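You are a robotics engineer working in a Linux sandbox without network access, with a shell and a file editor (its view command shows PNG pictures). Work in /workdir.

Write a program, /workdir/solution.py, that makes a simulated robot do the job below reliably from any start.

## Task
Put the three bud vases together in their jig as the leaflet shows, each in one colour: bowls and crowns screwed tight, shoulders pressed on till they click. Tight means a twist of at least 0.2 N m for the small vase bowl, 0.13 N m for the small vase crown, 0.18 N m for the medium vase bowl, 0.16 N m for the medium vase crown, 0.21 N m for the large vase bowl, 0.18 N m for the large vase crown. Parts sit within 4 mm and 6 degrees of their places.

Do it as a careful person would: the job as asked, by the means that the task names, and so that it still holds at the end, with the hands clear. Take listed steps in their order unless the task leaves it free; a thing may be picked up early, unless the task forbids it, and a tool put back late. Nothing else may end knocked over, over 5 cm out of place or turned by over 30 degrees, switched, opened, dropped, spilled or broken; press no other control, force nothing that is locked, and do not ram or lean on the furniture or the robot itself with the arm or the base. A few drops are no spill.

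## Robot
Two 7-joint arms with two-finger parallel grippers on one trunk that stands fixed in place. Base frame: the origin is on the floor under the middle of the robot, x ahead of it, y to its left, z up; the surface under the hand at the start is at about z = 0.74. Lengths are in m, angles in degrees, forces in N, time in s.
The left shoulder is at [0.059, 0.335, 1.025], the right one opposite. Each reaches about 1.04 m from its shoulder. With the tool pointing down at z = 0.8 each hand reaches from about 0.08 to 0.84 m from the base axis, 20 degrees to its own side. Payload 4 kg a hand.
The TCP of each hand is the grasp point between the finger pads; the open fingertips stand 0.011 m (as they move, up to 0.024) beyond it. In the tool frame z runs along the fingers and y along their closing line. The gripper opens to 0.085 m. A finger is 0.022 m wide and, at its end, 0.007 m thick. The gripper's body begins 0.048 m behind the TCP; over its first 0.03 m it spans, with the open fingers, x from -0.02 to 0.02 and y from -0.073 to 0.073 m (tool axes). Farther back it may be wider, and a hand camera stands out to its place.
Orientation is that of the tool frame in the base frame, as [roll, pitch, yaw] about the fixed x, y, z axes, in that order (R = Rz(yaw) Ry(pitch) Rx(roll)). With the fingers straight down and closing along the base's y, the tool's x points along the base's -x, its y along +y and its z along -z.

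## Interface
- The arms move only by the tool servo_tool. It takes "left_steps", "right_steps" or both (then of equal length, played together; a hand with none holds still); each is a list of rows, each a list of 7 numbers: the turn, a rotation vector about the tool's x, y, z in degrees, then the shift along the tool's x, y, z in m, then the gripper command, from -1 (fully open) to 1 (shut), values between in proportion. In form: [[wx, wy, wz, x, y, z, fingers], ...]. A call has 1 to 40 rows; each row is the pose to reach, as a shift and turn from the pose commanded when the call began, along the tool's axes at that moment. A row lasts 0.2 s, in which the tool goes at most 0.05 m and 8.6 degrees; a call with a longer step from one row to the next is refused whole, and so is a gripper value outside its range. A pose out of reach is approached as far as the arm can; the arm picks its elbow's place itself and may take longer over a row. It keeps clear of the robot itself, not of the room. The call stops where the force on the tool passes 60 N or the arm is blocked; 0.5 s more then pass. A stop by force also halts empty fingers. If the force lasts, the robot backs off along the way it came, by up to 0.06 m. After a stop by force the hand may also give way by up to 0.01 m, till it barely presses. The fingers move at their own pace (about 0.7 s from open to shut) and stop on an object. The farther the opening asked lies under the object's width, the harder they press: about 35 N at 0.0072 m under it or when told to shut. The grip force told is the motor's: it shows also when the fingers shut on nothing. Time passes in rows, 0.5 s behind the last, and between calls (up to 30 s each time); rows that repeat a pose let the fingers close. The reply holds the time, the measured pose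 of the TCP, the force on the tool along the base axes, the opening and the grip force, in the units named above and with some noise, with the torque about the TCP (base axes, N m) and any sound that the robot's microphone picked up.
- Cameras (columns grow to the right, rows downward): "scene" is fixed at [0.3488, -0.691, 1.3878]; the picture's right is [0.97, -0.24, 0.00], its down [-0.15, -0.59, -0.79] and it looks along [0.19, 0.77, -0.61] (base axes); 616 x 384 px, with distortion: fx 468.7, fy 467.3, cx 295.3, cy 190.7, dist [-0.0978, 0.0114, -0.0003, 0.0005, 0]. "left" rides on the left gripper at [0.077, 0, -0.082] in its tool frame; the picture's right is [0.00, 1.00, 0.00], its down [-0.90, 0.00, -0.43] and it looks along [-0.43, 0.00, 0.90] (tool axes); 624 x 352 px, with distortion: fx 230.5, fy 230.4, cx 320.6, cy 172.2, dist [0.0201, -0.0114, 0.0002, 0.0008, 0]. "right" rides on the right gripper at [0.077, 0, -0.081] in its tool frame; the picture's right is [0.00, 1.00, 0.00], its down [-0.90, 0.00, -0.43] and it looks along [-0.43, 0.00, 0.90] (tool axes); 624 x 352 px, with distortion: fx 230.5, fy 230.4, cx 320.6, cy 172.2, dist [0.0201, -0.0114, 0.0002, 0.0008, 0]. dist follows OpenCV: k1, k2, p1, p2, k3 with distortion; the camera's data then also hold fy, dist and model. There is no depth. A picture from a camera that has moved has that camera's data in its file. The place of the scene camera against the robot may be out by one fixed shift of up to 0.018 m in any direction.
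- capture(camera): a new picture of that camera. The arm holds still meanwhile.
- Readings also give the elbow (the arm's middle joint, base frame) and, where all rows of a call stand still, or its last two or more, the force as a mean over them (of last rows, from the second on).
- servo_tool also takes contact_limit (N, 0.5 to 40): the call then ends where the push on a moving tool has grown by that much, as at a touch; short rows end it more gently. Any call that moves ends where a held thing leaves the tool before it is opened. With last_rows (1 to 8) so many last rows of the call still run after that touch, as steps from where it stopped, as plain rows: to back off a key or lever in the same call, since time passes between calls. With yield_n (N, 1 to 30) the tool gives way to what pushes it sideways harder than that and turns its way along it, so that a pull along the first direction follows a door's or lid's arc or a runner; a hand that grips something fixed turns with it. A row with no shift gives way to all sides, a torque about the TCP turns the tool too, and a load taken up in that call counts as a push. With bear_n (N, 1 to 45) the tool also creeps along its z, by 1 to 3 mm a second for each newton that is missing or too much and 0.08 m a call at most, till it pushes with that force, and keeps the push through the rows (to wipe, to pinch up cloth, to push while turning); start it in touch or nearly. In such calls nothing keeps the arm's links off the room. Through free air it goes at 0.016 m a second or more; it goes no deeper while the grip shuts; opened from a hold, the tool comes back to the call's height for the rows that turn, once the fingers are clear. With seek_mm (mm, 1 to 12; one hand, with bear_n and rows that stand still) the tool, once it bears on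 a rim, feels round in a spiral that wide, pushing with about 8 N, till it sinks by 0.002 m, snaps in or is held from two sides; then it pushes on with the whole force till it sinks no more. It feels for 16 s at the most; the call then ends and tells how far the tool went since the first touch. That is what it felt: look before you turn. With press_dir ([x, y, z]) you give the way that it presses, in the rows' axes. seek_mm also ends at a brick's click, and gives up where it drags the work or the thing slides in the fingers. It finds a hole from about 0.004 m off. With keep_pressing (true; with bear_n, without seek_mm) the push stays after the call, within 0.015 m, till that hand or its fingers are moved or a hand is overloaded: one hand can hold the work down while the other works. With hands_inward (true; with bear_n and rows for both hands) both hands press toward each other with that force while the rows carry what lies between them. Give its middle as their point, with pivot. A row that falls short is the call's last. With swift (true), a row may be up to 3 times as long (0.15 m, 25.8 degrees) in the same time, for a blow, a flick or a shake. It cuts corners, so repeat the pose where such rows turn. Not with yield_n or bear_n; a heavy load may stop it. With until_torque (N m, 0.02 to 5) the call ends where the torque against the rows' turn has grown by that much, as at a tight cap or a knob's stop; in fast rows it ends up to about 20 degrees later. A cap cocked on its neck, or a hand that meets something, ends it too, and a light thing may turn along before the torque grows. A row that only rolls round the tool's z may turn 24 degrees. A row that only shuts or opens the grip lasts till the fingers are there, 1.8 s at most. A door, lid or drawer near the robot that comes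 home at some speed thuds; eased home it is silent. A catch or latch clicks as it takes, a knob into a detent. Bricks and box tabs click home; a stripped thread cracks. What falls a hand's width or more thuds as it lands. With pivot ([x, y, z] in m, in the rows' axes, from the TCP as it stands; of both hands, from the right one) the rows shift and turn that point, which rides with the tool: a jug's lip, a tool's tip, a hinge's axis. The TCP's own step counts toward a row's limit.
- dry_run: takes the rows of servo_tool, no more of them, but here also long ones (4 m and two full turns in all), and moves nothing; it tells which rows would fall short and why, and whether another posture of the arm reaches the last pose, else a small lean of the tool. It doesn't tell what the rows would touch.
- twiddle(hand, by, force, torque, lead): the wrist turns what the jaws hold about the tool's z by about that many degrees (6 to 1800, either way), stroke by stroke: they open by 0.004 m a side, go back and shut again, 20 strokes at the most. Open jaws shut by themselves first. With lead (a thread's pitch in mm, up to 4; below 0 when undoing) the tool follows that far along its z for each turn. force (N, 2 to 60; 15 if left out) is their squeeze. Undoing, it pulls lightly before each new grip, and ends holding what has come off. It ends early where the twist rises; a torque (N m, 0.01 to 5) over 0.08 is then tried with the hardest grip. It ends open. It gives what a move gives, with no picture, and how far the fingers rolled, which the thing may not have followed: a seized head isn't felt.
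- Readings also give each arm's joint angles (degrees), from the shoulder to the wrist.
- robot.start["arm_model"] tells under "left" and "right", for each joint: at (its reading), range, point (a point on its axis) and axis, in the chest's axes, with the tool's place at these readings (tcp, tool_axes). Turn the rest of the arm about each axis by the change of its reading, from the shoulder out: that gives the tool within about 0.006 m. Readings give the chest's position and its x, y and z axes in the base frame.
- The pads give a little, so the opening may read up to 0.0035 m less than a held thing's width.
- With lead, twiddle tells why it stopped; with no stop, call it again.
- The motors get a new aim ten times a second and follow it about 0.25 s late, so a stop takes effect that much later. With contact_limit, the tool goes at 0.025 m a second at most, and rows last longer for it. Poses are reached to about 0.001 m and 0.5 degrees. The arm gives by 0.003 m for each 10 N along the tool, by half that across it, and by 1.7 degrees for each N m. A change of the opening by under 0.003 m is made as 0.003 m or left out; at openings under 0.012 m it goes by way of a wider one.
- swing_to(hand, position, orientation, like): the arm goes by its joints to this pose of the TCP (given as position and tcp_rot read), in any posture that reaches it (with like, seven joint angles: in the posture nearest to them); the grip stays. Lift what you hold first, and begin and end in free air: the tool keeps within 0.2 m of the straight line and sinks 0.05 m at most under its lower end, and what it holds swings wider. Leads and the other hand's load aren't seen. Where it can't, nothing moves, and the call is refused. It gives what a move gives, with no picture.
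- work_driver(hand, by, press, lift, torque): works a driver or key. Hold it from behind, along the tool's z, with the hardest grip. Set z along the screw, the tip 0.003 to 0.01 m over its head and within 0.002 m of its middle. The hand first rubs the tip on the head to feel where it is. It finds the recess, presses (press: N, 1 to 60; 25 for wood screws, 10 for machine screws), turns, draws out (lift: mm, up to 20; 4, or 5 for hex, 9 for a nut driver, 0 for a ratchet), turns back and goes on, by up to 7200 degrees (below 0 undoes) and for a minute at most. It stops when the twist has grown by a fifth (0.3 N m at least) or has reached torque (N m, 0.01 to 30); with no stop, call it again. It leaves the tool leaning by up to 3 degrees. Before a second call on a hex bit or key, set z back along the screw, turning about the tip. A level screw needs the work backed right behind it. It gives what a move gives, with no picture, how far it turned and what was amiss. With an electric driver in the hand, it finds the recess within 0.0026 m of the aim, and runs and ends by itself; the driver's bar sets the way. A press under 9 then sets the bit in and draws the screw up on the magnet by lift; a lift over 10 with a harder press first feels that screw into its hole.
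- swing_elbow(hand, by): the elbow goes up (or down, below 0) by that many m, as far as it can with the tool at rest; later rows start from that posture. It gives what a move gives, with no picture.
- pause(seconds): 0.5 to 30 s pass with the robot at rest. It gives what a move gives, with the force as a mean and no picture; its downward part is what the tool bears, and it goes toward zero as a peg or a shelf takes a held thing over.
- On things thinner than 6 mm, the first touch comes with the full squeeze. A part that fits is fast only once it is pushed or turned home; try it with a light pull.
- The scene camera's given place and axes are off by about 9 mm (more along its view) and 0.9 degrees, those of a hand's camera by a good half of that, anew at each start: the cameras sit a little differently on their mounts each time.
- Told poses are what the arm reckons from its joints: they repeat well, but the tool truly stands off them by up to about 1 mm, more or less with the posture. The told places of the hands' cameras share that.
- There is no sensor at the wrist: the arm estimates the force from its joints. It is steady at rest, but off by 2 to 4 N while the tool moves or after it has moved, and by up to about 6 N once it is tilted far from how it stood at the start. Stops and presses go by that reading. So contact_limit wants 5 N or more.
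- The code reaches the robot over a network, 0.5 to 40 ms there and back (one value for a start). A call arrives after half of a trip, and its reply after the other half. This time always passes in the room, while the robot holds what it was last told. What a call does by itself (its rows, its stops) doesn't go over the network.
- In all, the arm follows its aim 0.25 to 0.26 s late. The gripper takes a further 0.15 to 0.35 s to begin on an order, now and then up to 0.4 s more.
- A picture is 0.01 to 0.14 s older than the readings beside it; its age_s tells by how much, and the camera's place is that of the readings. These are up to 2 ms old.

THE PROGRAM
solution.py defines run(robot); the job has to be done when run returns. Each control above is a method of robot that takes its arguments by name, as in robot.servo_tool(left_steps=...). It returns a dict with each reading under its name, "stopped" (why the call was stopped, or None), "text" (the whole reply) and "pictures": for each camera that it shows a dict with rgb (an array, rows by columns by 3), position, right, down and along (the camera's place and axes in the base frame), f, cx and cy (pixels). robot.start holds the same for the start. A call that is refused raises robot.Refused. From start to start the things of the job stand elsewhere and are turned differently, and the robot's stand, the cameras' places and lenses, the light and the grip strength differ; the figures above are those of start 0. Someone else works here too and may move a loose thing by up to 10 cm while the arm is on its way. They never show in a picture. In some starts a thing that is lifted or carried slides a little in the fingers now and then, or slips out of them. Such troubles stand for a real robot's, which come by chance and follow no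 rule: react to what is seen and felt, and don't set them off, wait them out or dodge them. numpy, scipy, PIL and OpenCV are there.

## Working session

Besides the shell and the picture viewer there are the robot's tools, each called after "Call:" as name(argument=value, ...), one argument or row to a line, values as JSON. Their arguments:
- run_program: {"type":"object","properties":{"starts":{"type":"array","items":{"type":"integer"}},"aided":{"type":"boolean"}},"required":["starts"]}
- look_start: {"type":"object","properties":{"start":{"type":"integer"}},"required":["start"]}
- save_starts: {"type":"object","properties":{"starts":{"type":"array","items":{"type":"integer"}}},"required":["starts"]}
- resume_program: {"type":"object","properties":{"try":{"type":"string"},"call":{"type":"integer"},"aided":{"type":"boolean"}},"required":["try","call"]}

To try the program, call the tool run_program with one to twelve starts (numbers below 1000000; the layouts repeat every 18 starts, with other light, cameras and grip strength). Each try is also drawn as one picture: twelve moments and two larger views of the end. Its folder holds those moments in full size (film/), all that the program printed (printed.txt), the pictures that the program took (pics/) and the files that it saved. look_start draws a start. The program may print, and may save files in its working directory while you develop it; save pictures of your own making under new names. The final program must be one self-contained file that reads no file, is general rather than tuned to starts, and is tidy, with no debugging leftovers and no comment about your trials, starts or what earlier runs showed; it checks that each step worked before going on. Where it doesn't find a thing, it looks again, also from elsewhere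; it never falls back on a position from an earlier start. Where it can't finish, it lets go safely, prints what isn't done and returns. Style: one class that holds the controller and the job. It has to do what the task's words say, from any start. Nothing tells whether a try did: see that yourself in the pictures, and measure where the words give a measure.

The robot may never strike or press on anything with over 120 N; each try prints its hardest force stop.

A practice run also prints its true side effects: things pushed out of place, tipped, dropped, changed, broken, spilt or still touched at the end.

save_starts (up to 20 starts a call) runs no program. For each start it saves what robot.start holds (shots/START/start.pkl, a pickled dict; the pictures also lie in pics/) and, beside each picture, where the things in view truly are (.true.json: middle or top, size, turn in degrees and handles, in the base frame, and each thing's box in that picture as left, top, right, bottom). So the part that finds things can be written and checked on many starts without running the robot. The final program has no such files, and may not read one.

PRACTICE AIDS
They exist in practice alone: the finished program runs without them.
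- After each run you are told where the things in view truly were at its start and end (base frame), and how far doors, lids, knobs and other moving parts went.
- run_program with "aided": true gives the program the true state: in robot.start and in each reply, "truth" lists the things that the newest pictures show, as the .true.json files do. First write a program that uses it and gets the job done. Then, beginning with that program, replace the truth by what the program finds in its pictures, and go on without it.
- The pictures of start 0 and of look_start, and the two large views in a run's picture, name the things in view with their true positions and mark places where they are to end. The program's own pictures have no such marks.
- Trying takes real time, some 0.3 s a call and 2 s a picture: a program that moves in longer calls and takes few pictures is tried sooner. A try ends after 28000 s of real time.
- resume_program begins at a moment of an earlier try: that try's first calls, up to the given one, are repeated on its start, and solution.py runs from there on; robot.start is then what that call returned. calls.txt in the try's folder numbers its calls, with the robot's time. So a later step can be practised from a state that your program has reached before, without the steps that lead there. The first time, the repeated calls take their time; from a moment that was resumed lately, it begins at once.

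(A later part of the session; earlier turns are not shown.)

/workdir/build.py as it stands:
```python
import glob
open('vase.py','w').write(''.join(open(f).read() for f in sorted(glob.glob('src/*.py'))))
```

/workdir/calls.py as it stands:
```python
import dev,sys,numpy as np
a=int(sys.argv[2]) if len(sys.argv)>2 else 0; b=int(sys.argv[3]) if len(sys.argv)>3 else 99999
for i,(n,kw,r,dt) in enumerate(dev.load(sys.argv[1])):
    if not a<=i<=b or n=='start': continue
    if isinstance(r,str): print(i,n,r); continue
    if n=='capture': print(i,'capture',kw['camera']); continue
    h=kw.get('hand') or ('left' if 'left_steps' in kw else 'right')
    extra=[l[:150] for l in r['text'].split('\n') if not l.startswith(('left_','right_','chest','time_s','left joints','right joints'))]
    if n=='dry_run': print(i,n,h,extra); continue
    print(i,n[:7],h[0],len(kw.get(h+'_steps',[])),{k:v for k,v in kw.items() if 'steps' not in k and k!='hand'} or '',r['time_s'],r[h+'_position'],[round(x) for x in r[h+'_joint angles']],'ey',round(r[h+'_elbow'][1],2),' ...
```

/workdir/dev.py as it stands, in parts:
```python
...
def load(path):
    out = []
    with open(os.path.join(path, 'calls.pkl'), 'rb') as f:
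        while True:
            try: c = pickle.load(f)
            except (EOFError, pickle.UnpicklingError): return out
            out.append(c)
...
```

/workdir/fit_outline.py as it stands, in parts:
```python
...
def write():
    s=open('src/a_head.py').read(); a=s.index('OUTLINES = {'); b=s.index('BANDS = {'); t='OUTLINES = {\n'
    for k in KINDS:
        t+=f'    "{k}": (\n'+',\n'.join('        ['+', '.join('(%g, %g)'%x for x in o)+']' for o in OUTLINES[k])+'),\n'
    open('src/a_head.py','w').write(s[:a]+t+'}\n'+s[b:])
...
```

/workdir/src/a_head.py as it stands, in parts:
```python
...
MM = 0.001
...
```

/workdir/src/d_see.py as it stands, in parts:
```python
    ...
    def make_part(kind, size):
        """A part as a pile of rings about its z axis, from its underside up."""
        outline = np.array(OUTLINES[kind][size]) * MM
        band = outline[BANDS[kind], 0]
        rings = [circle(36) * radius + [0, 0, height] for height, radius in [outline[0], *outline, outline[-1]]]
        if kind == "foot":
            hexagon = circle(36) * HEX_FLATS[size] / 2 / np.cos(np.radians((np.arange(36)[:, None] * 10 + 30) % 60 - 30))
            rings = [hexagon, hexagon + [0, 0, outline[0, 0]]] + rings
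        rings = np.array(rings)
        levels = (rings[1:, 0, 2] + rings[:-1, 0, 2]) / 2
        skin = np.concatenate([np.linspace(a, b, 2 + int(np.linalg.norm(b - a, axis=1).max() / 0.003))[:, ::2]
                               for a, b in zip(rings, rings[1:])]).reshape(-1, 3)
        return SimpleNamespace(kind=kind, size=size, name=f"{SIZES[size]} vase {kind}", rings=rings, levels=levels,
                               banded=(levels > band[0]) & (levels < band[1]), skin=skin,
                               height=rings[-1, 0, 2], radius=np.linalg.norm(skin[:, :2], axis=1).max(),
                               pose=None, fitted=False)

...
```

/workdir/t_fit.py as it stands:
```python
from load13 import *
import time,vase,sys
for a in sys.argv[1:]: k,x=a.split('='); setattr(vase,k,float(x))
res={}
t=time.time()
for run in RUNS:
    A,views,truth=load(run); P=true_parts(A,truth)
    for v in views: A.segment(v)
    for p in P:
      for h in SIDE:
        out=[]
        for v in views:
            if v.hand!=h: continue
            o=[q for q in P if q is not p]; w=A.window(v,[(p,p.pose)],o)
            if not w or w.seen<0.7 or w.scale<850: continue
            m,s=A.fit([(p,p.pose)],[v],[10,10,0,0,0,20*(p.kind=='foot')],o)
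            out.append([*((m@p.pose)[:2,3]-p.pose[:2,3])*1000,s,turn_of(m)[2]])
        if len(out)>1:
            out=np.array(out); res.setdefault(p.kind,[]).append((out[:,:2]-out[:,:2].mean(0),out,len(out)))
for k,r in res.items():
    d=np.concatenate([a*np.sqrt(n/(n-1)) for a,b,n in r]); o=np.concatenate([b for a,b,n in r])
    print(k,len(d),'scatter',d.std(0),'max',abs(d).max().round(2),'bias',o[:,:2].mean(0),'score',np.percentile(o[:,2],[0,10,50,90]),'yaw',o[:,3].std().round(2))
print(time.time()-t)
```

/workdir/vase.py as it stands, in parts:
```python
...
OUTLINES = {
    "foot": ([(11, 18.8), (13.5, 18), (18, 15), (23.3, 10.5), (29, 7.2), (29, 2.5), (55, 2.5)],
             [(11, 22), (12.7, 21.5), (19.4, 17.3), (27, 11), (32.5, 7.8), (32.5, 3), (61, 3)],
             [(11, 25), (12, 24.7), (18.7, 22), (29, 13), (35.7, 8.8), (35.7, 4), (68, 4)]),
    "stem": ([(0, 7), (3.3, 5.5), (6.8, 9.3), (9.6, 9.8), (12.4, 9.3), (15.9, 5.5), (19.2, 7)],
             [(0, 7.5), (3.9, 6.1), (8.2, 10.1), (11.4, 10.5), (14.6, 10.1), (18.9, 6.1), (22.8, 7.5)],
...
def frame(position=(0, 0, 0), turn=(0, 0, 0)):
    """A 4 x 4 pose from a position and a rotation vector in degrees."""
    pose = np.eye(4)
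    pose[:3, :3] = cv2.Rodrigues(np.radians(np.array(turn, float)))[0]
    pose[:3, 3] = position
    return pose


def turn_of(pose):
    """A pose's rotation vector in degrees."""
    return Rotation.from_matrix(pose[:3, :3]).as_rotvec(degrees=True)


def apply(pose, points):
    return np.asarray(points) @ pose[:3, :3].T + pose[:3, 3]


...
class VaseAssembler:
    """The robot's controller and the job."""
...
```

```bash
cd /workdir; python3 - <<'E'
s=open('src/d_see.py').read()
s=s.replace("rings = [hexagon, hexagon +","rings = [hexagon + [0, 0, MM], hexagon +")
open('src/d_see.py','w').write(s)
E
python3 build.py; python3 t_fit.py; python3 fit_outline.py w; python3 build.py; python3 t_fit.py; python3 t_ov.py
```

```text
foot 77 scatter [0.522 0.844] max 2.5 bias [-0.945  0.373] score [0.613 0.788 0.847 0.875] yaw 2.47
stem 43 scatter [0.627 0.633] max 2.56 bias [-0.673 -0.609] score [0.529 0.708 0.786 0.842] yaw 0.0
bowl 26 scatter [0.211 0.618] max 1.51 bias [-0.492 -0.144] score [0.839 0.858 0.89  0.936] yaw 0.0
shoulder 66 scatter [0.407 0.859] max 2.45 bias [-0.258 -0.071] score [0.779 0.81  0.856 0.882] yaw 0.0
crown 51 scatter [0.328 0.28 ] max 0.8 bias [-0.656 -0.333] score [0.738 0.867 0.894 0.91 ] yaw 0.0
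20.474775314331055
foot 0 47 cost 2512 -> 1480 dz 0.00 [[11.2, 18.8], [14.9, 17.1], [19.5, 14.8], [23.2, 10.3], [29.0, 7.7], [29.0, 2.5], [54.8, 2.5]]
foot 1 32 cost 1321 -> 968 dz 0.00 [[11.6, 22.0], [13.9, 21.2], [20.7, 17.0], [26.9, 10.9], [32.5, 7.6], [32.5, 3.0], [60.9, 3.0]]
foot 2 46 cost 3808 -> 2142 dz 0.00 [[11.8, 25.0], [13.7, 23.7], [19.8, 21.6], [28.2, 12.1], [35.7, 8.7], [35.7, 4.0], [67.6, 3.9]]
stem 0 40 cost 681 -> 560 dz 0.00 [[0.0, 7.0], [3.3, 5.5], [7.5, 9.7], [9.6, 9.8], [11.8, 9.7], [15.9, 5.5], [19.2, 7.0]]
stem 1 27 cost 363 -> 253 dz -0.00 [[-0.0, 7.6], [3.9, 6.0], [8.8, 9.9], [11.4, 9.9], [14.0, 9.9], [18.9, 6.0], [22.8, 7.6]]
stem 2 33 cost 1003 -> 714 dz -0.00 [[-0.0, 8.4], [4.5, 7.2], [10.2, 10.7], [13.0, 10.1], [15.8, 10.7], [21.5, 7.2], [26.0, 8.4]]
bowl 0 38 cost 1615 -> 707 dz -0.00 [[0.0, 7.8], [3.0, 8.7], [10.9, 14.4], [19.7, 20.0], [26.4, 22.1], [29.4, 21.9], [29.4, 20.0], [33.9, 18.4]]
bowl 1 24 cost 786 -> 515 dz -0.00 [[-0.0, 9.8], [2.5, 10.2], [11.2, 17.2], [22.1, 23.1], [30.6, 26.1], [33.8, 26.0], [33.8, 24.0], [38.3, 22.6]]
bowl 2 14 cost 887 -> 371 dz -0.00 [[0.0, 11.1], [2.4, 12.0], [13.1, 19.2], [24.9, 25.6], [33.8, 29.0], [38.3, 30.1], [38.3, 28.0], [42.8, 26.6]]
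shoulder 0 23 cost 862 -> 534 dz -0.00 [[-0.0, 21.8], [5.1, 21.5], [12.8, 20.3], [20.7, 14.9], [26.7, 9.3], [33.0, 8.0], [33.0, 5.9], [38.9, 5.6]]
shoulder 1 53 cost 3067 -> 1151 dz -0.00 [[-0.0, 25.8], [6.9, 25.1], [14.6, 23.9], [22.2, 18.5], [30.6, 11.0], [38.0, 9.7], [38.0, 7.1], [43.9, 7.0]]
shoulder 2 45 cost 5972 -> 2366 dz -0.00 [[-0.0, 29.5], [7.6, 28.9], [17.9, 26.4], [25.3, 21.2], [34.5, 12.3], [42.3, 11.4], [42.3, 8.0], [48.3, 8.5]]
crown 0 59 cost 2020 -> 1541 dz -0.00 [[0.0, 7.9], [2.0, 9.1], [2.2, 9.3], [5.2, 9.9], [9.5, 6.6], [17.2, 9.7], [23.0, 13.5], [26.8, 18.3]]
crown 1 29 cost 1103 -> 821 dz 0.00 [[0.0, 9.1], [1.3, 9.6], [4.9, 10.8], [5.4, 10.4], [10.0, 7.8], [19.1, 11.8], [25.5, 16.0], [30.0, 21.7]]
crown 2 19 cost 1802 -> 1321 dz -0.00 [[0.0, 9.4], [1.2, 9.9], [4.8, 11.3], [5.7, 11.6], [10.6, 8.7], [21.2, 13.5], [29.0, 18.6], [33.6, 24.8]]
foot 77 scatter [0.312 0.424] max 1.0 bias [-0.85  -0.093] score [0.637 0.803 0.86  0.888] yaw 2.67
stem 43 scatter [0.652 0.575] max 2.52 bias [-0.663 -0.575] score [0.576 0.731 0.808 0.854] yaw 0.0
bowl 26 scatter [0.191 0.411] max 0.87 bias [-0.482 -0.049] score [0.88  0.887 0.913 0.949] yaw 0.0
shoulder 66 scatter [0.214 0.303] max 0.91 bias [-0.523  0.073] score [0.825 0.858 0.888 0.909] yaw 0.0
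crown 51 scatter [0.254 0.276] max 0.72 bias [-0.745 -0.337] score [0.781 0.884 0.906 0.919] yaw 0.0
20.76726508140564
```

View /workdir/v/c.png

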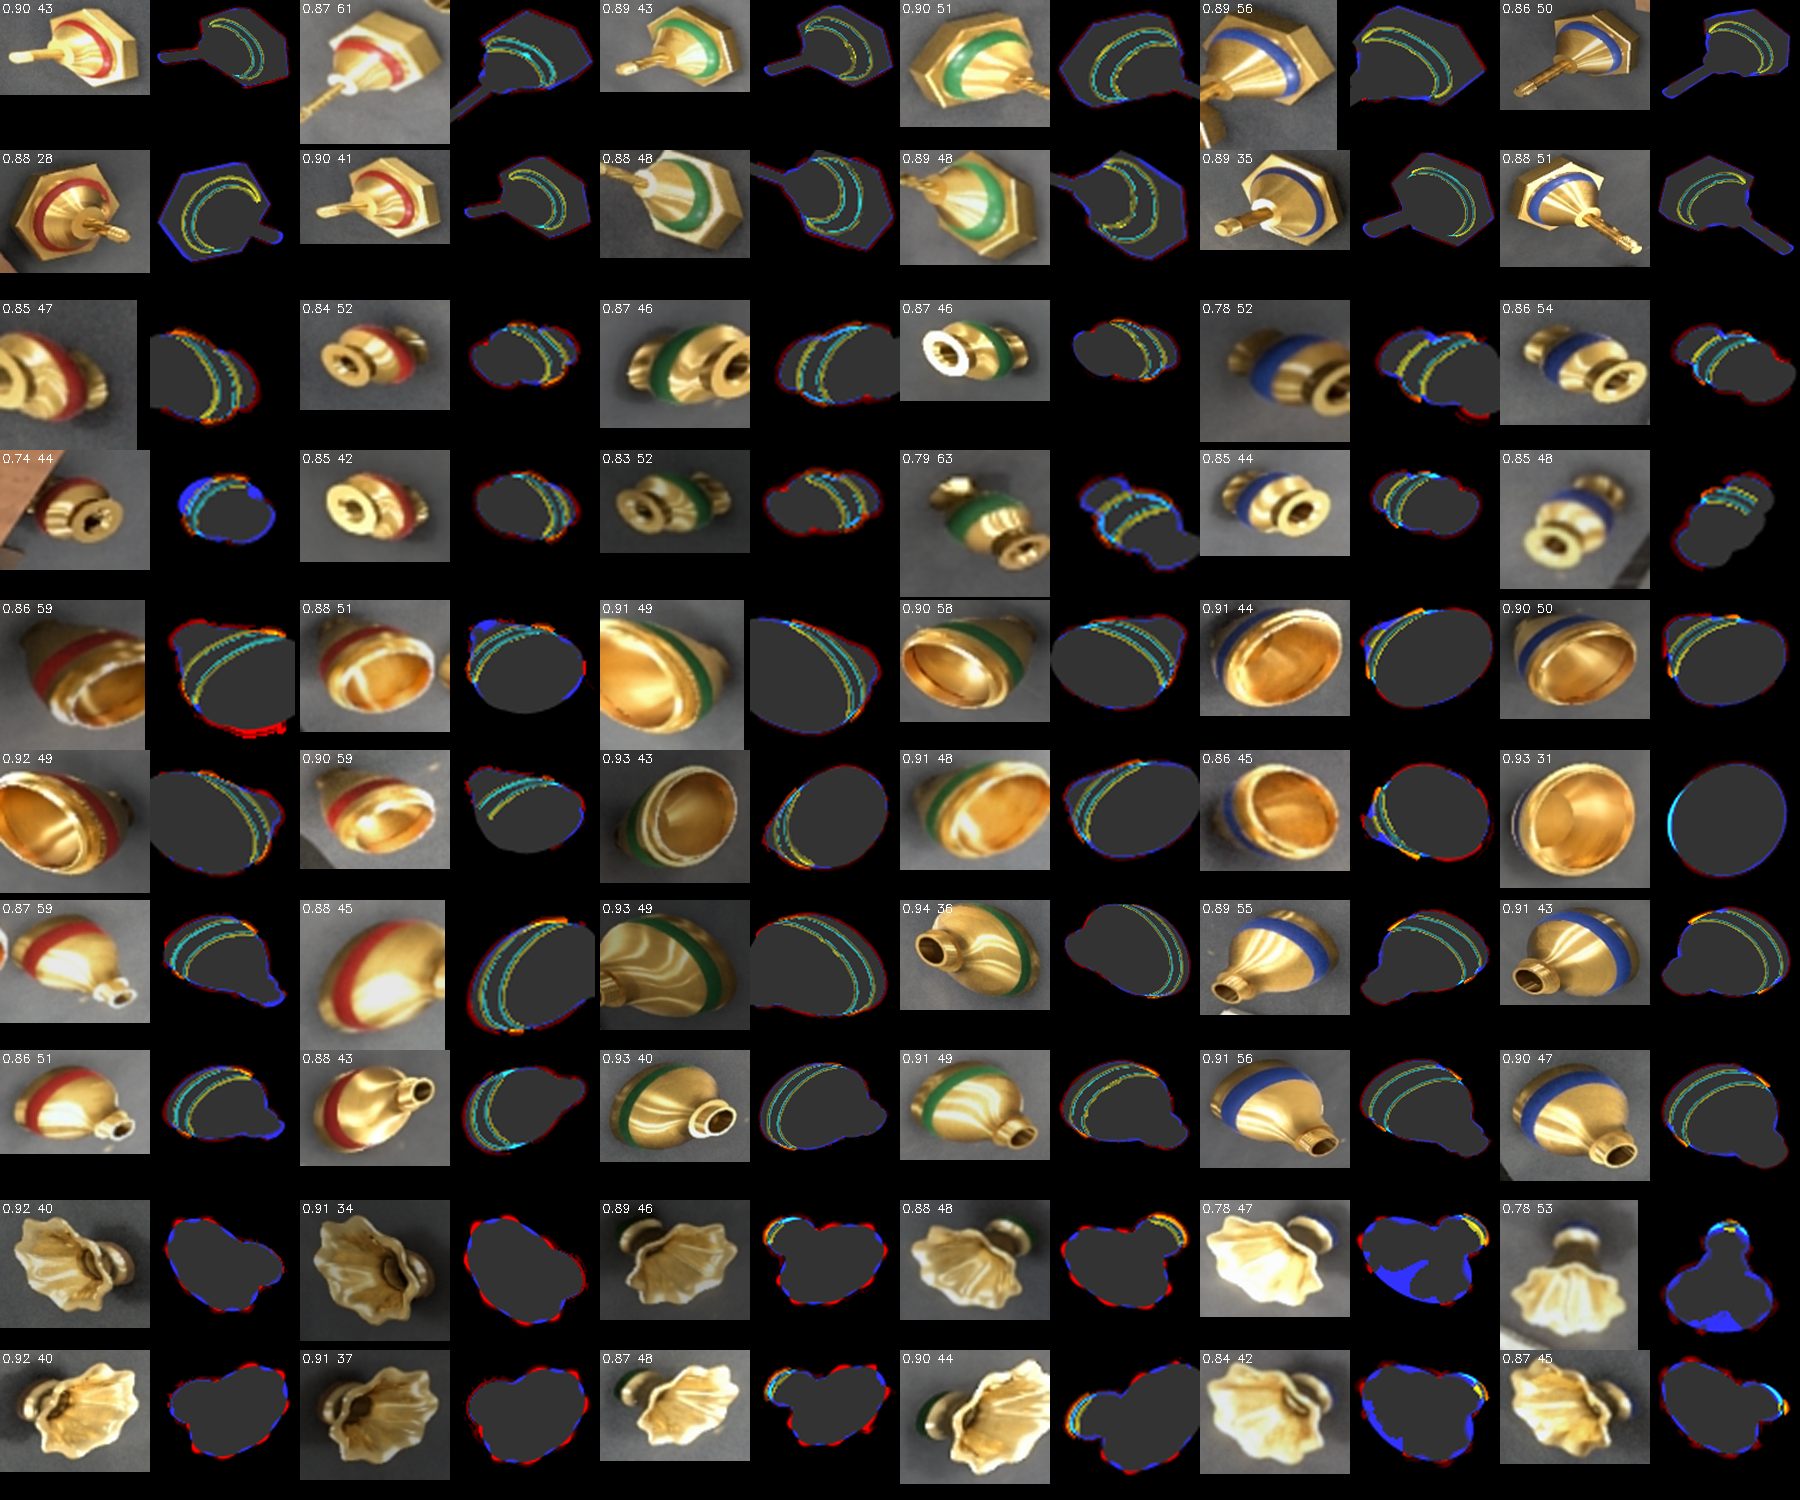

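```bash
cd /workdir
cat > t_ik.py <<'E'
from vase import *
import dev,sys
np.set_printoptions(precision=3,suppress=True,linewidth=170)
c=dev.load('runs/013_start1'); st=c[0][2]
print(st['arm_model']); print(st.keys())
E
python3 t_ik.py; python3 calls.py runs/013_start13 | cut -c1-260; python3 calls.py runs/013_start1 | grep -v capture | cut -c1-200
```

```text
{'left': {'at': [2.97, 28.69, -27.34, 78.96, 13.09, 75.54, 149.36], 'range': [[-175.0, 175.0], [-126.0, 126.0], [-175.0, 175.0], [2.0, 145.0], [-175.0, 175.0], [-117.0, 117.0], [-175.0, 175.0]], 'point': [[0.06, 0.33, -0.1284], [0.0603, 0.3354, 0.0], [0.1615, 0.3365, 0.1846], [0.2595, 0.3257, 0.3705], [0.4301, 0.2171, 0.3197], [0.5181, 0.1646, 0.2931], [0.5178, 0.1643, 0.1257]], 'axis': [[0.0, 0.0, -1.0], [0.0518, 0.9987, 0.0], [0.4794, -0.0249, 0.8772], [0.4484, 0.8662, -0.2205], [0.8322, -0.4946, -0.2506], [0.5106, 0.8598, -0.0013], [-0.0015, -0.0006, -1.0]], 'slides': [False, False, False, False, False, False, False], 'tcp': [0.5176, 0.1643, -0.0164], 'tool_axes': [[-1.0, 0.001, 0.0015], [0.001, 1.0, -0.0006], [-0.0015, -0.0006, -1.0]]}, 'right': {'at': [-47.09, 33.12, -85.73, 87.15, 33.04, 90.01, 142.19], 'range': [[-175.0, 175.0], [-126.0, 126.0], [-175.0, 175.0], [2.0, 145.0], [-175.0, 175.0], [-117.0, 117.0], [-175.0, 175.0]], 'point': [[0.06, -0.33, -0.1284], [0.0561, -0.3337, 0.0], [0.1297, -0.4222, 0.1762], [0.2047, -0.5022, 0.3559], [0.3661, -0.3703, 0.3595], [0.4497, -0.3052, 0.3596], [0.4498, -0.305, 0.1922]], 'axis': [[0.0, 0.0, 1.0], [0.7324, 0.6809, 0.0], [-0.3721, 0.4002, -0.8375], [-0.5142, 0.6623, 0.545], [-0.7903, -0.6127, -0.001], [-0.6127, 0.7903, -0.0003], [-0.0008, -0.0003, 1.0]], 'slides': [False, False, False, False, False, False, False], 'tcp': [0.4499, -0.305, 0.0501], 'tool_axes': [[-1.0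, 0.0005, -0.0008], [0.0005, 1.0, 0.0003], [0.0008, 0.0003, -1.0]]}}
dict_keys(['stopped', 'text', 'time_s', 'left_position', 'left_tcp_rot', 'left_force', 'left_torque', 'left_gripper_width', 'left_grasp_force', 'left_joint angles', 'left_elbow', 'right_position', 'right_tcp_rot', 'right_force', 'right_torque', 'right_gripper_width', 'right_grasp_force', 'right_joint angles', 'right_elbow', 'chest position', 'chest axes', 'truth', 'pictures', 'arm_model'])
1 servo_t l 22  5.0 [0.4583, 0.0337, 0.9963] [54, 29, 28, 80, -14, 75, 13] ey 0.17 w 0.0851 Fz -1.6 
2 servo_t l 11  7.5 [0.3043, 0.3116, 1.0149] [50, -9, 39, 119, 7, 69, -12] ey 0.38 w 0.0851 Fz -1.0 ['the left upper arm leant on something, up to 37 N', 'hardest press of base, trunk or arm so far: 35 N', 'stops so far: 1', 'stopped in row 11 (left hand): the
1 servo_t l 22  5.0 [0.5177, 0.164, 1.0086] [23, 26, 4, 80, -2, 74, 13] ey 0.26 w 0.0853 Fz 0.6 
2 servo_t l 11  7.7 [0.2998, 0.3207, 1.0202] [15, -8, 11, 118, 2, 69, -4] ey 0.35 w 0.0853 Fz 0.7 
3 servo_t r 22  12.6 [0.4502, -0.305, 1.0747] [-32, 16, -47, 88, 12, 81, 22] ey -0.4 w 0.0853 Fz -0.2 
4 swing_e r 0 {'by': 0.3} 14.0 [0.4501, -0.305, 1.0747] [-20, 13, -30, 88, 7, 80, 27] ey -0.37 w 0.0853 Fz 1.0 ['right hand out of reach, approached as far as the arm can: row 1']
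5 servo_t r 11  16.7 [0.2997, -0.3194, 1.0204] [-26, -8, -24, 118, -3, 69, 3] ey -0.31 w 0.0853 Fz 1.6 
6 servo_t l 14  20.7 [0.5349, -0.0098, 0.9406] [36, 42, 0, 64, 0, 74, 0] ey 0.17 w 0.0853 Fz -0.6 
8 servo_t l 20  25.3 [0.5676, -0.0091, 0.8504] [22, 53, -25, 64, 22, 67, 99] ey 0.21 w 0.0853 Fz 0.9 
10 servo_t l 13  28.4 [0.546, -0.0019, 0.9002] [29, 45, -10, 66, 7, 69, 37] ey 0.19 w 0.0853 Fz -0.4 
12 servo_t l 15  31.9 [0.5314, -0.022, 0.8494] [42, 48, 11, 70, -9, 62, -34] ey 0.12 w 0.0853 Fz -0.3 
14 servo_t l 14  35.2 [0.5458, -0.0403, 0.9102] [49, 49, 27, 60, -21, 75, -99] ey 0.09 w 0.0853 Fz 0.6 
16 servo_t l 19  39.7 [0.3906, 0.0782, 0.9405] [59, 15, 17, 114, 8, 42, -49] ey 0.24 w 0.0853 Fz -0.4 
18 servo_t l 9  42.1 [0.5407, 0.0992, 0.9395] [41, 27, 17, 94, -2, 46, -26] ey 0.21 w 0.0853 Fz -0.2 
20 servo_t l 11  44.8 [0.6905, 0.0793, 0.9401] [47, 38, 28, 91, 7, 19, -36] ey 0.14 w 0.0853 Fz -1.6 
21 swing_e l 0 {'by': 0.3} 46.1 [0.6907, 0.0796, 0.9401] [43, 37, 21, 91, 20, 20, -47] ey 0.16 w 0.0853 Fz -1.6 ['left hand out of reach, approached as far as the arm can: row 1']
23 servo_t l 13  49.2 [0.6917, 0.3385, 0.9404] [-6, 29, -7, 104, 21, 7, -18] ey 0.36 w 0.0853 Fz -2.0 
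25 servo_t l 10  51.7 [0.5402, 0.3391, 0.9401] [-18, 22, -22, 105, 13, 40, -11] ey 0.38 w 0.0853 Fz -1.0 
27 servo_t l 7  53.7 [0.3907, 0.3382, 0.9398] [-27, 3, -25, 128, 1, 34, 1] ey 0.34 w 0.0853 Fz 0.4 
29 servo_t l 8  55.8 [0.2998, 0.3196, 1.02] [-26, -8, -24, 118, -3, 69, 3] ey 0.31 w 0.0853 Fz -0.7 
30 servo_t r 13  58.9 [0.5442, -0.0317, 0.9407] [16, 44, -32, 67, 22, 75, -14] ey -0.26 w 0.0853 Fz 0.3 
32 servo_t r 19  63.2 [0.5567, -0.0018, 0.8494] [32, 49, -3, 68, 3, 63, -113] ey -0.17 w 0.0853 Fz 1.6 
34 servo_t r 13  66.3 [0.5414, -0.018, 0.9002] [22, 44, -21, 70, 16, 68, -52] ey -0.23 w 0.0853 Fz -0.9 
36 servo_t r 15  69.9 [0.5533, -0.0396, 0.8503] [12, 52, -39, 73, 33, 66, 19] ey -0.27 w 0.0853 Fz 1.5 
38 servo_t r 14  73.2 [0.577, -0.034, 0.9096] [8, 56, -54, 63, 43, 80, 87] ey -0.29 w 0.0853 Fz 0.5 
40 servo_t r 28  79.5 [0.3926, -0.121, 0.9399] [18, 13, -26, 117, 24, 42, -59] ey -0.31 w 0.0853 Fz 0.6 
42 servo_t r 8  81.6 [0.5409, -0.1405, 0.9399] [9, 27, -24, 96, 24, 48, -44] ey -0.31 w 0.0853 Fz 1.5 
44 servo_t r 11  84.3 [0.6915, -0.1197, 0.9405] [25, 34, -1, 95, 52, 22, -69] ey -0.24 w 0.0853 Fz 2.6 
46 servo_t r 13  87.5 [0.6914, -0.3808, 0.941] [-22, 32, -23, 103, 46, 10, -36] ey -0.42 w 0.0853 Fz 1.3 
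47 swing_e r 0 {'by': 0.3} 89.3 [0.6914, -0.3807, 0.941] [-17, 30, -14, 103, 22, 8, -14] ey -0.4 w 0.0853 Fz 2.7 ['right hand out of reach, approached as far as the arm can: row 1']
49 servo_t r 10  91.8 [0.5425, -0.3804, 0.9401] [-26, 23, -26, 104, 13, 41, -5] ey -0.41 w 0.0853 Fz 2.0 
51 servo_t r 8  94.0 [0.3913, -0.3793, 0.9404] [-40, 4, -30, 128, -2, 34, 12] ey -0.35 w 0.0853 Fz 1.5 
53 servo_t r 9  96.3 [0.3002, -0.3192, 1.0194] [-35, -8, -32, 117, -4, 69, 4] ey -0.3 w 0.0853 Fz 1.2 
```

```bash
cd /workdir; ls runs/013_start13 runs/013_start13/film; python3 calls.py runs/013_start13 | cut -c1-900; cat runs/013_start13/printed.txt | tail -5; python3 - <<'E'
import json,glob
for k in range(18):
    t={}
    for f in glob.glob(f'shots/{k}/pics/*.true.json')+glob.glob(f'shots/{k}/*.true.json'):
        d=json.load(open(f)); d=d if isinstance(d,list) else d.get('things',d)
        for e in d: t[e['name']]=e
    oth=[(n,e['centre'],e.get('size'),e.get('yaw')) for n,e in t.items() if 'vase' not in n or 'jig' in n or 'leaf' in n]
    print(k,len(t),oth)
E
```

```text
runs/013_start13:
calls.pkl
calls.txt
film
film.png
pics
printed.txt
solution.py

runs/013_start13/film:
00_0s.png
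01_0s.png
02_0s.png
03_7s.png
04_7s.png
05_7s.png
06_7s.png
07_7s.png
08_7s.png
09_7s.png
10_7s.png
11_7s.png
1 servo_t l 22  5.0 [0.4583, 0.0337, 0.9963] [54, 29, 28, 80, -14, 75, 13] ey 0.17 w 0.0851 Fz -1.6 
2 servo_t l 11  7.5 [0.3043, 0.3116, 1.0149] [50, -9, 39, 119, 7, 69, -12] ey 0.38 w 0.0851 Fz -1.0 ['the left upper arm leant on something, up to 37 N', 'hardest press of base, trunk or arm so far: 35 N', 'stops so far: 1', 'stopped in row 11 (left hand): the arm was blocked (upper arm on something outside); the commanded pose is now the measured one']
    for h,s in SIDE.items(): A.unwind(h); A.move(h,A.rest_pose(h)); A.raise_elbow(h)
                                          ~~~~~~^^^^^^^^^^^^^^^^^^
  File "/workdir/vase.py", line 191, in move
    raise RuntimeError(stopped or "the arm fell short")
RuntimeError: stopped in row 11 (left hand): the arm was blocked (upper arm on something outside); the commanded pose is now the measured one
0 15 []
1 15 []
2 16 [('leaflet', [0.915, -0.105, 0.873], [0.42, 0.193, 0.265], -85.0)]
3 15 []
4 15 []
5 15 []
6 15 []
7 15 []
8 15 []
9 15 []
10 15 []
11 15 []
12 16 [('leaflet', [0.911, 0.157, 0.873], [0.42, 0.193, 0.265], -89.0)]
13 15 []
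14 15 []
15 15 []
16 15 []
17 16 [('leaflet', [0.88, -0.067, 0.873], [0.42, 0.193, 0.265], -89.0)]
```

View /workdir/runs/013_start13/film.png

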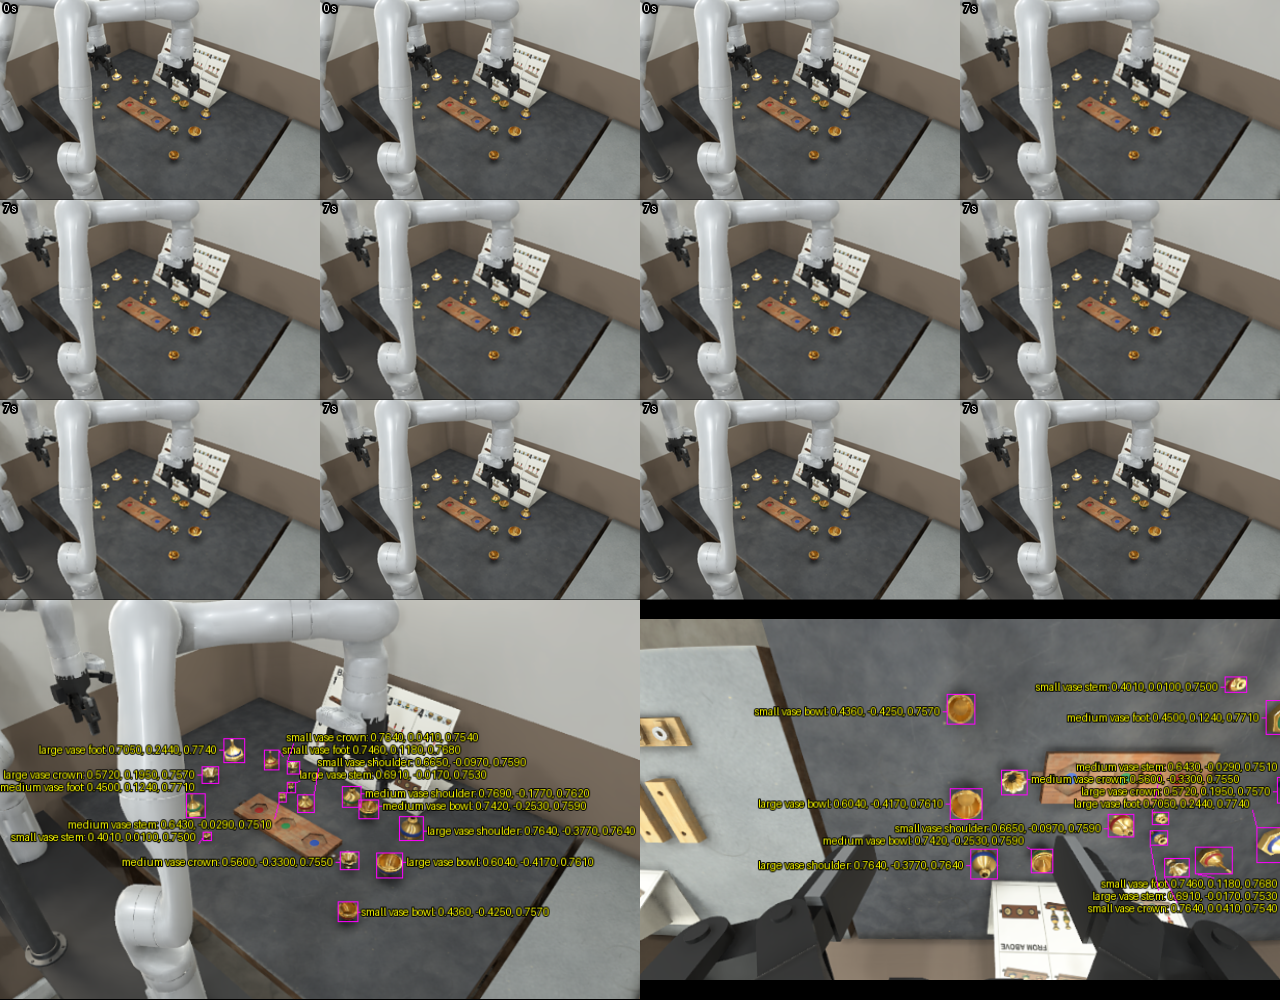

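```bash
cd /workdir; cat > t_ik.py <<'E'
from vase import *
import dev,sys,time
np.set_printoptions(precision=1,suppress=True,linewidth=170)
def chain(model,chest,q):
    T=chest.copy(); pts=[]; ax=[]
    for p,a,d in zip(np.array(model['point']),np.array(model['axis']),q-np.array(model['at'])):
        pts.append(apply(T,p)); ax.append(T[:3,:3]@a); T=T@frame(p,a*d)@frame(-p)
    tool=frame(model['tcp']); tool[:3,:3]=Rotation.from_matrix(np.array(model['tool_axes']).T).as_matrix()
    return T@tool,np.array(pts),np.array(ax)
def follow(model,chest,q,poses,W=np.ones(7),sub=2):
    q=np.array(q,float)
    for P in poses:
        for _ in range(sub):
            T,pts,ax=chain(model,chest,q); J=np.r_[np.cross(ax,T[:3,3]-pts).T,ax.T]*W
            e=np.r_[P[:3,3]-T[:3,3],np.radians(turn_of(P@np.linalg.inv(T)))]
            q+=np.degrees(W*(J.T@np.linalg.solve(J@J.T+1e-5*np.eye(6),e)))
    return q
for run in sys.argv[1:]:
    c=dev.load(run); st=c[0][2]; A=VaseAssembler(SimpleNamespace(start=st)); chest=frame(st['chest position']); chest[:3,:3]=np.array(st['chest axes']).T
    for n,kw,r,dt in c[1:]:
        if n in('capture','dry_run'): continue
        if n=='servo_tool':
            h='left' if 'left_steps' in kw else 'right'; T=A.tool(h); q0=np.array(A.reading[h+'_joint angles'])
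            poses=[T@frame(w[3:6],w[:3]) for w in kw[h+'_steps']]
            q=follow(st['arm_model'][h],chest,q0,poses); q1=np.array(r[h+'_joint angles']); T1,pts,ax=chain(st['arm_model'][h],chest,q1); _,p2,_=chain(st['arm_model'][h],chest,q)
            print(h[0],len(poses),q1,'err',q-q1,'fk',(T1[:3,3]-r[h+'_position'])*1000,'elbow err',(p2[3]-pts[3])*1000)
        A.reading=r
E
python3 t_ik.py runs/013_start1 runs/013_start13
```

```text
l 22 [22.6 25.8  4.5 79.9 -2.1 74.3 12.7] err [ 1.1  0.2  1.8 -0.1 -0.8  0.2  0.7] fk [-0.2 -0.1  0.5] elbow err [-0.2 -3.9 -0.6]
l 11 [ 14.7  -7.6  10.9 118.4   1.6  69.3  -4.4] err [ 1.2 -0.2  1.1  0.2  0.1 -0.3 -0.2] fk [-0.1 -0.7  0.3] elbow err [-0.7  1.4 -0.2]
r 22 [-31.7  16.1 -46.8  87.7  12.   81.1  21.8] err [-0.5  0.3 -0.7 -0.2  0.2  0.3  0. ] fk [ 0.1 -0.  -0. ] elbow err [ 1.1 -1.9 -0.6]
r 11 [-25.8  -7.5 -24.1 117.7  -3.3  69.2   3.2] err [-1.1  0.1 -0.8 -0.1 -0.  -0.1  0.2] fk [-0.6  0.5 -0.3] elbow err [0.9 0.8 0.1]
l 14 [35.6 41.9  0.3 64.3 -0.1 73.7  0.4] err [-1.1  0.2 -2.2 -0.2  1.4  0.1 -0.6] fk [-0.3  0.6  0.2] elbow err [ 3.8  3.9 -0.9]
l 20 [ 22.5  53.2 -25.   63.7  21.7  67.3  99.3] err [ 0.3  0.1  0.5 -0.3 -0.6  0.   0.2] fk [-0.   0.6  0.2] elbow err [-0.2 -1.8 -0.6]
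l 13 [29.3 45.3 -9.9 66.4  7.4 69.  37.2] err [ 0.2 -0.1  0.4  0.  -0.2 -0.1 -0.1] fk [-0.4  0.5 -0.5] elbow err [-0.8 -0.8  0.3]
l 15 [ 41.9  47.9  10.6  70.5  -9.   62.5 -34.5] err [-0.4 -0.2 -0.9  0.3  0.9 -0.3 -0.7] fk [ 0.  -0.6  0.5] elbow err [0.6 2.1 1. ]
l 14 [ 49.4  48.6  27.4  60.3 -20.7  75.2 -98.9] err [ 0.   0.2  0.6 -0.1 -0.7  0.4  0.3] fk [-0.2 -0.8  0.1] elbow err [ 0.5 -0.8 -1.1]
l 19 [ 58.9  14.7  17.3 113.5   8.5  41.7 -48.6] err [ 0.8  0.1  1.1  0.2 -0.3 -0.3  0.6] fk [-0.4  0.   0.1] elbow err [-1.  -1.3 -0.1]
l 9 [ 41.   27.4  16.8  94.1  -1.5  46.  -25.7] err [-0.6 -0.  -1.2 -0.2  1.1  0.2 -1.3] fk [0.1 0.2 0.1] elbow err [1.1 1.8 0.2]
l 11 [ 47.3  37.8  27.9  91.4   6.6  18.7 -35.9] err [ 0.1  0.   0.1  0.  -0.2 -0.3  0.5] fk [-0.4  0.1 -0.5] elbow err [-0.1 -0.3 -0.1]
l 13 [ -6.1  29.3  -6.9 104.1  21.    7.3 -18.4] err [-0.5  0.  -0.5  0.1  1.5 -0.2 -1.5] fk [-0.7 -0.1 -0.2] elbow err [-0.1  1.8 -0.1]
l 10 [-18.2  21.6 -22.5 104.9  13.3  40.3 -10.7] err [ 1.   0.1  1.5 -0.3 -0.9  0.2  0.8] fk [ 0.2 -0.9  0.8] elbow err [ 1.6 -2.5 -0.3]
l 7 [-26.9   2.9 -25.4 128.4   1.3  34.    0.7] err [-1.6  0.  -1.6  0.1  0.3 -0.1 -0.2] fk [0.5 0.1 0.4] elbow err [-0.4  0.5 -0. ]
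l 8 [-26.1  -7.7 -24.2 117.8  -3.4  68.9   2.9] err [-1.   0.3 -0.9 -0.2  0.   0.2  0.5] fk [ 0.3 -0.2  0.3] elbow err [ 2.1 -0.1  0.3]
r 13 [ 16.1  43.8 -31.7  67.2  21.9  74.8 -14.5] err [-1.2  0.6 -3.   0.2  2.5  0.3 -1.5] fk [-0.6  0.3  0.2] elbow err [ 4.7 -5.4 -3.1]
r 19 [  31.6   48.8   -3.3   68.5    2.7   62.8 -113.3] err [-0.2  0.  -0.6 -0.1  0.6  0.1 -0.4] fk [ 0.2 -0.6 -0.2] elbow err [ 0.4 -0.8  0. ]
r 13 [ 22.2  44.5 -21.1  70.5  15.9  67.6 -51.8] err [-0.   0.1  0.  -0.2 -0.1  0.3 -0.1] fk [-0.5  0.1 -0.5] elbow err [ 0.5  0.2 -0.5]
r 15 [ 11.5  52.1 -38.8  73.3  33.   65.9  18.8] err [-0.2  0.  -0.   0.1 -0.1 -0.3  0.4] fk [ 0.3 -0.3  0.1] elbow err [ 0.3 -1.2 -0.1]
r 14 [  7.8  55.6 -54.5  62.6  43.   80.5  86.7] err [-0.   0.2 -0.5 -0.1  0.3  0.2 -0.1] fk [-0.3 -0.3  0. ] elbow err [ 0.8 -0.2 -1.1]
r 28 [ 17.7  13.3 -25.7 116.9  23.7  42.2 -58.6] err [ 0.5 -0.   0.2  0.   0.1  0.  -0.4] fk [-0.  -0.3  0.1] elbow err [-0.5  0.7  0.1]
r 8 [  8.6  27.3 -24.   96.3  24.4  47.7 -43.8] err [ 0.7 -0.2  1.   0.2 -0.3 -0.4  0.3] fk [0.1 0.5 0.3] elbow err [-1.3  2.1  0.5]
r 11 [ 24.9  34.   -1.2  94.8  51.5  21.5 -69.4] err [-0.2  0.1 -0.3 -0.3 -0.2  0.5  0.3] fk [-0.1  0.2 -0.3] elbow err [ 0.8 -0.5 -0.4]
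r 13 [-22.5  31.5 -22.8 103.1  46.1  10.2 -35.8] err [-0.8  0.4 -1.2 -0.1  2.5  0.3 -2.3] fk [-0.3 -0.5 -0.3] elbow err [ 0.7 -3.5 -1.3]
r 10 [-26.4  22.8 -25.8 103.9  13.3  40.7  -5.4] err [-0.8  0.3 -1.2 -0.2  1.   0.5 -0.8] fk [-0.1  0.3  0.2] elbow err [ 0.5 -2.7 -0.7]
r 8 [-40.    3.9 -29.8 127.5  -1.6  34.5  11.7] err [-1.8  0.2 -1.8  0.   0.6 -0.3 -0.4] fk [-0.1  0.3 -0. ] elbow err [ 0.2 -1.4 -0.1]
r 9 [-35.3  -7.7 -32.5 117.4  -4.1  69.3   4.4] err [-1.3 -0.2 -0.5  0.  -0.5 -0.   1.1] fk [-0.5  0.2  0.2] elbow err [-0.6  2.1 -0.2]
l 22 [ 53.5  29.1  28.   79.8 -13.9  74.8  12.9] err [ 0.7 -0.1  0.8  0.2 -0.1 -0.3  0.4] fk [-0.4  0.2 -0.6] elbow err [-2.  -1.2  0.2]
l 11 [ 49.5  -9.3  38.9 119.3   6.8  68.6 -11.5] err [-0.2 -2.   0.5 -0.   0.8  1.  -1.7] fk [-0.3  0.9 -0.6] elbow err [-9.4 10.7 -2.4]
```

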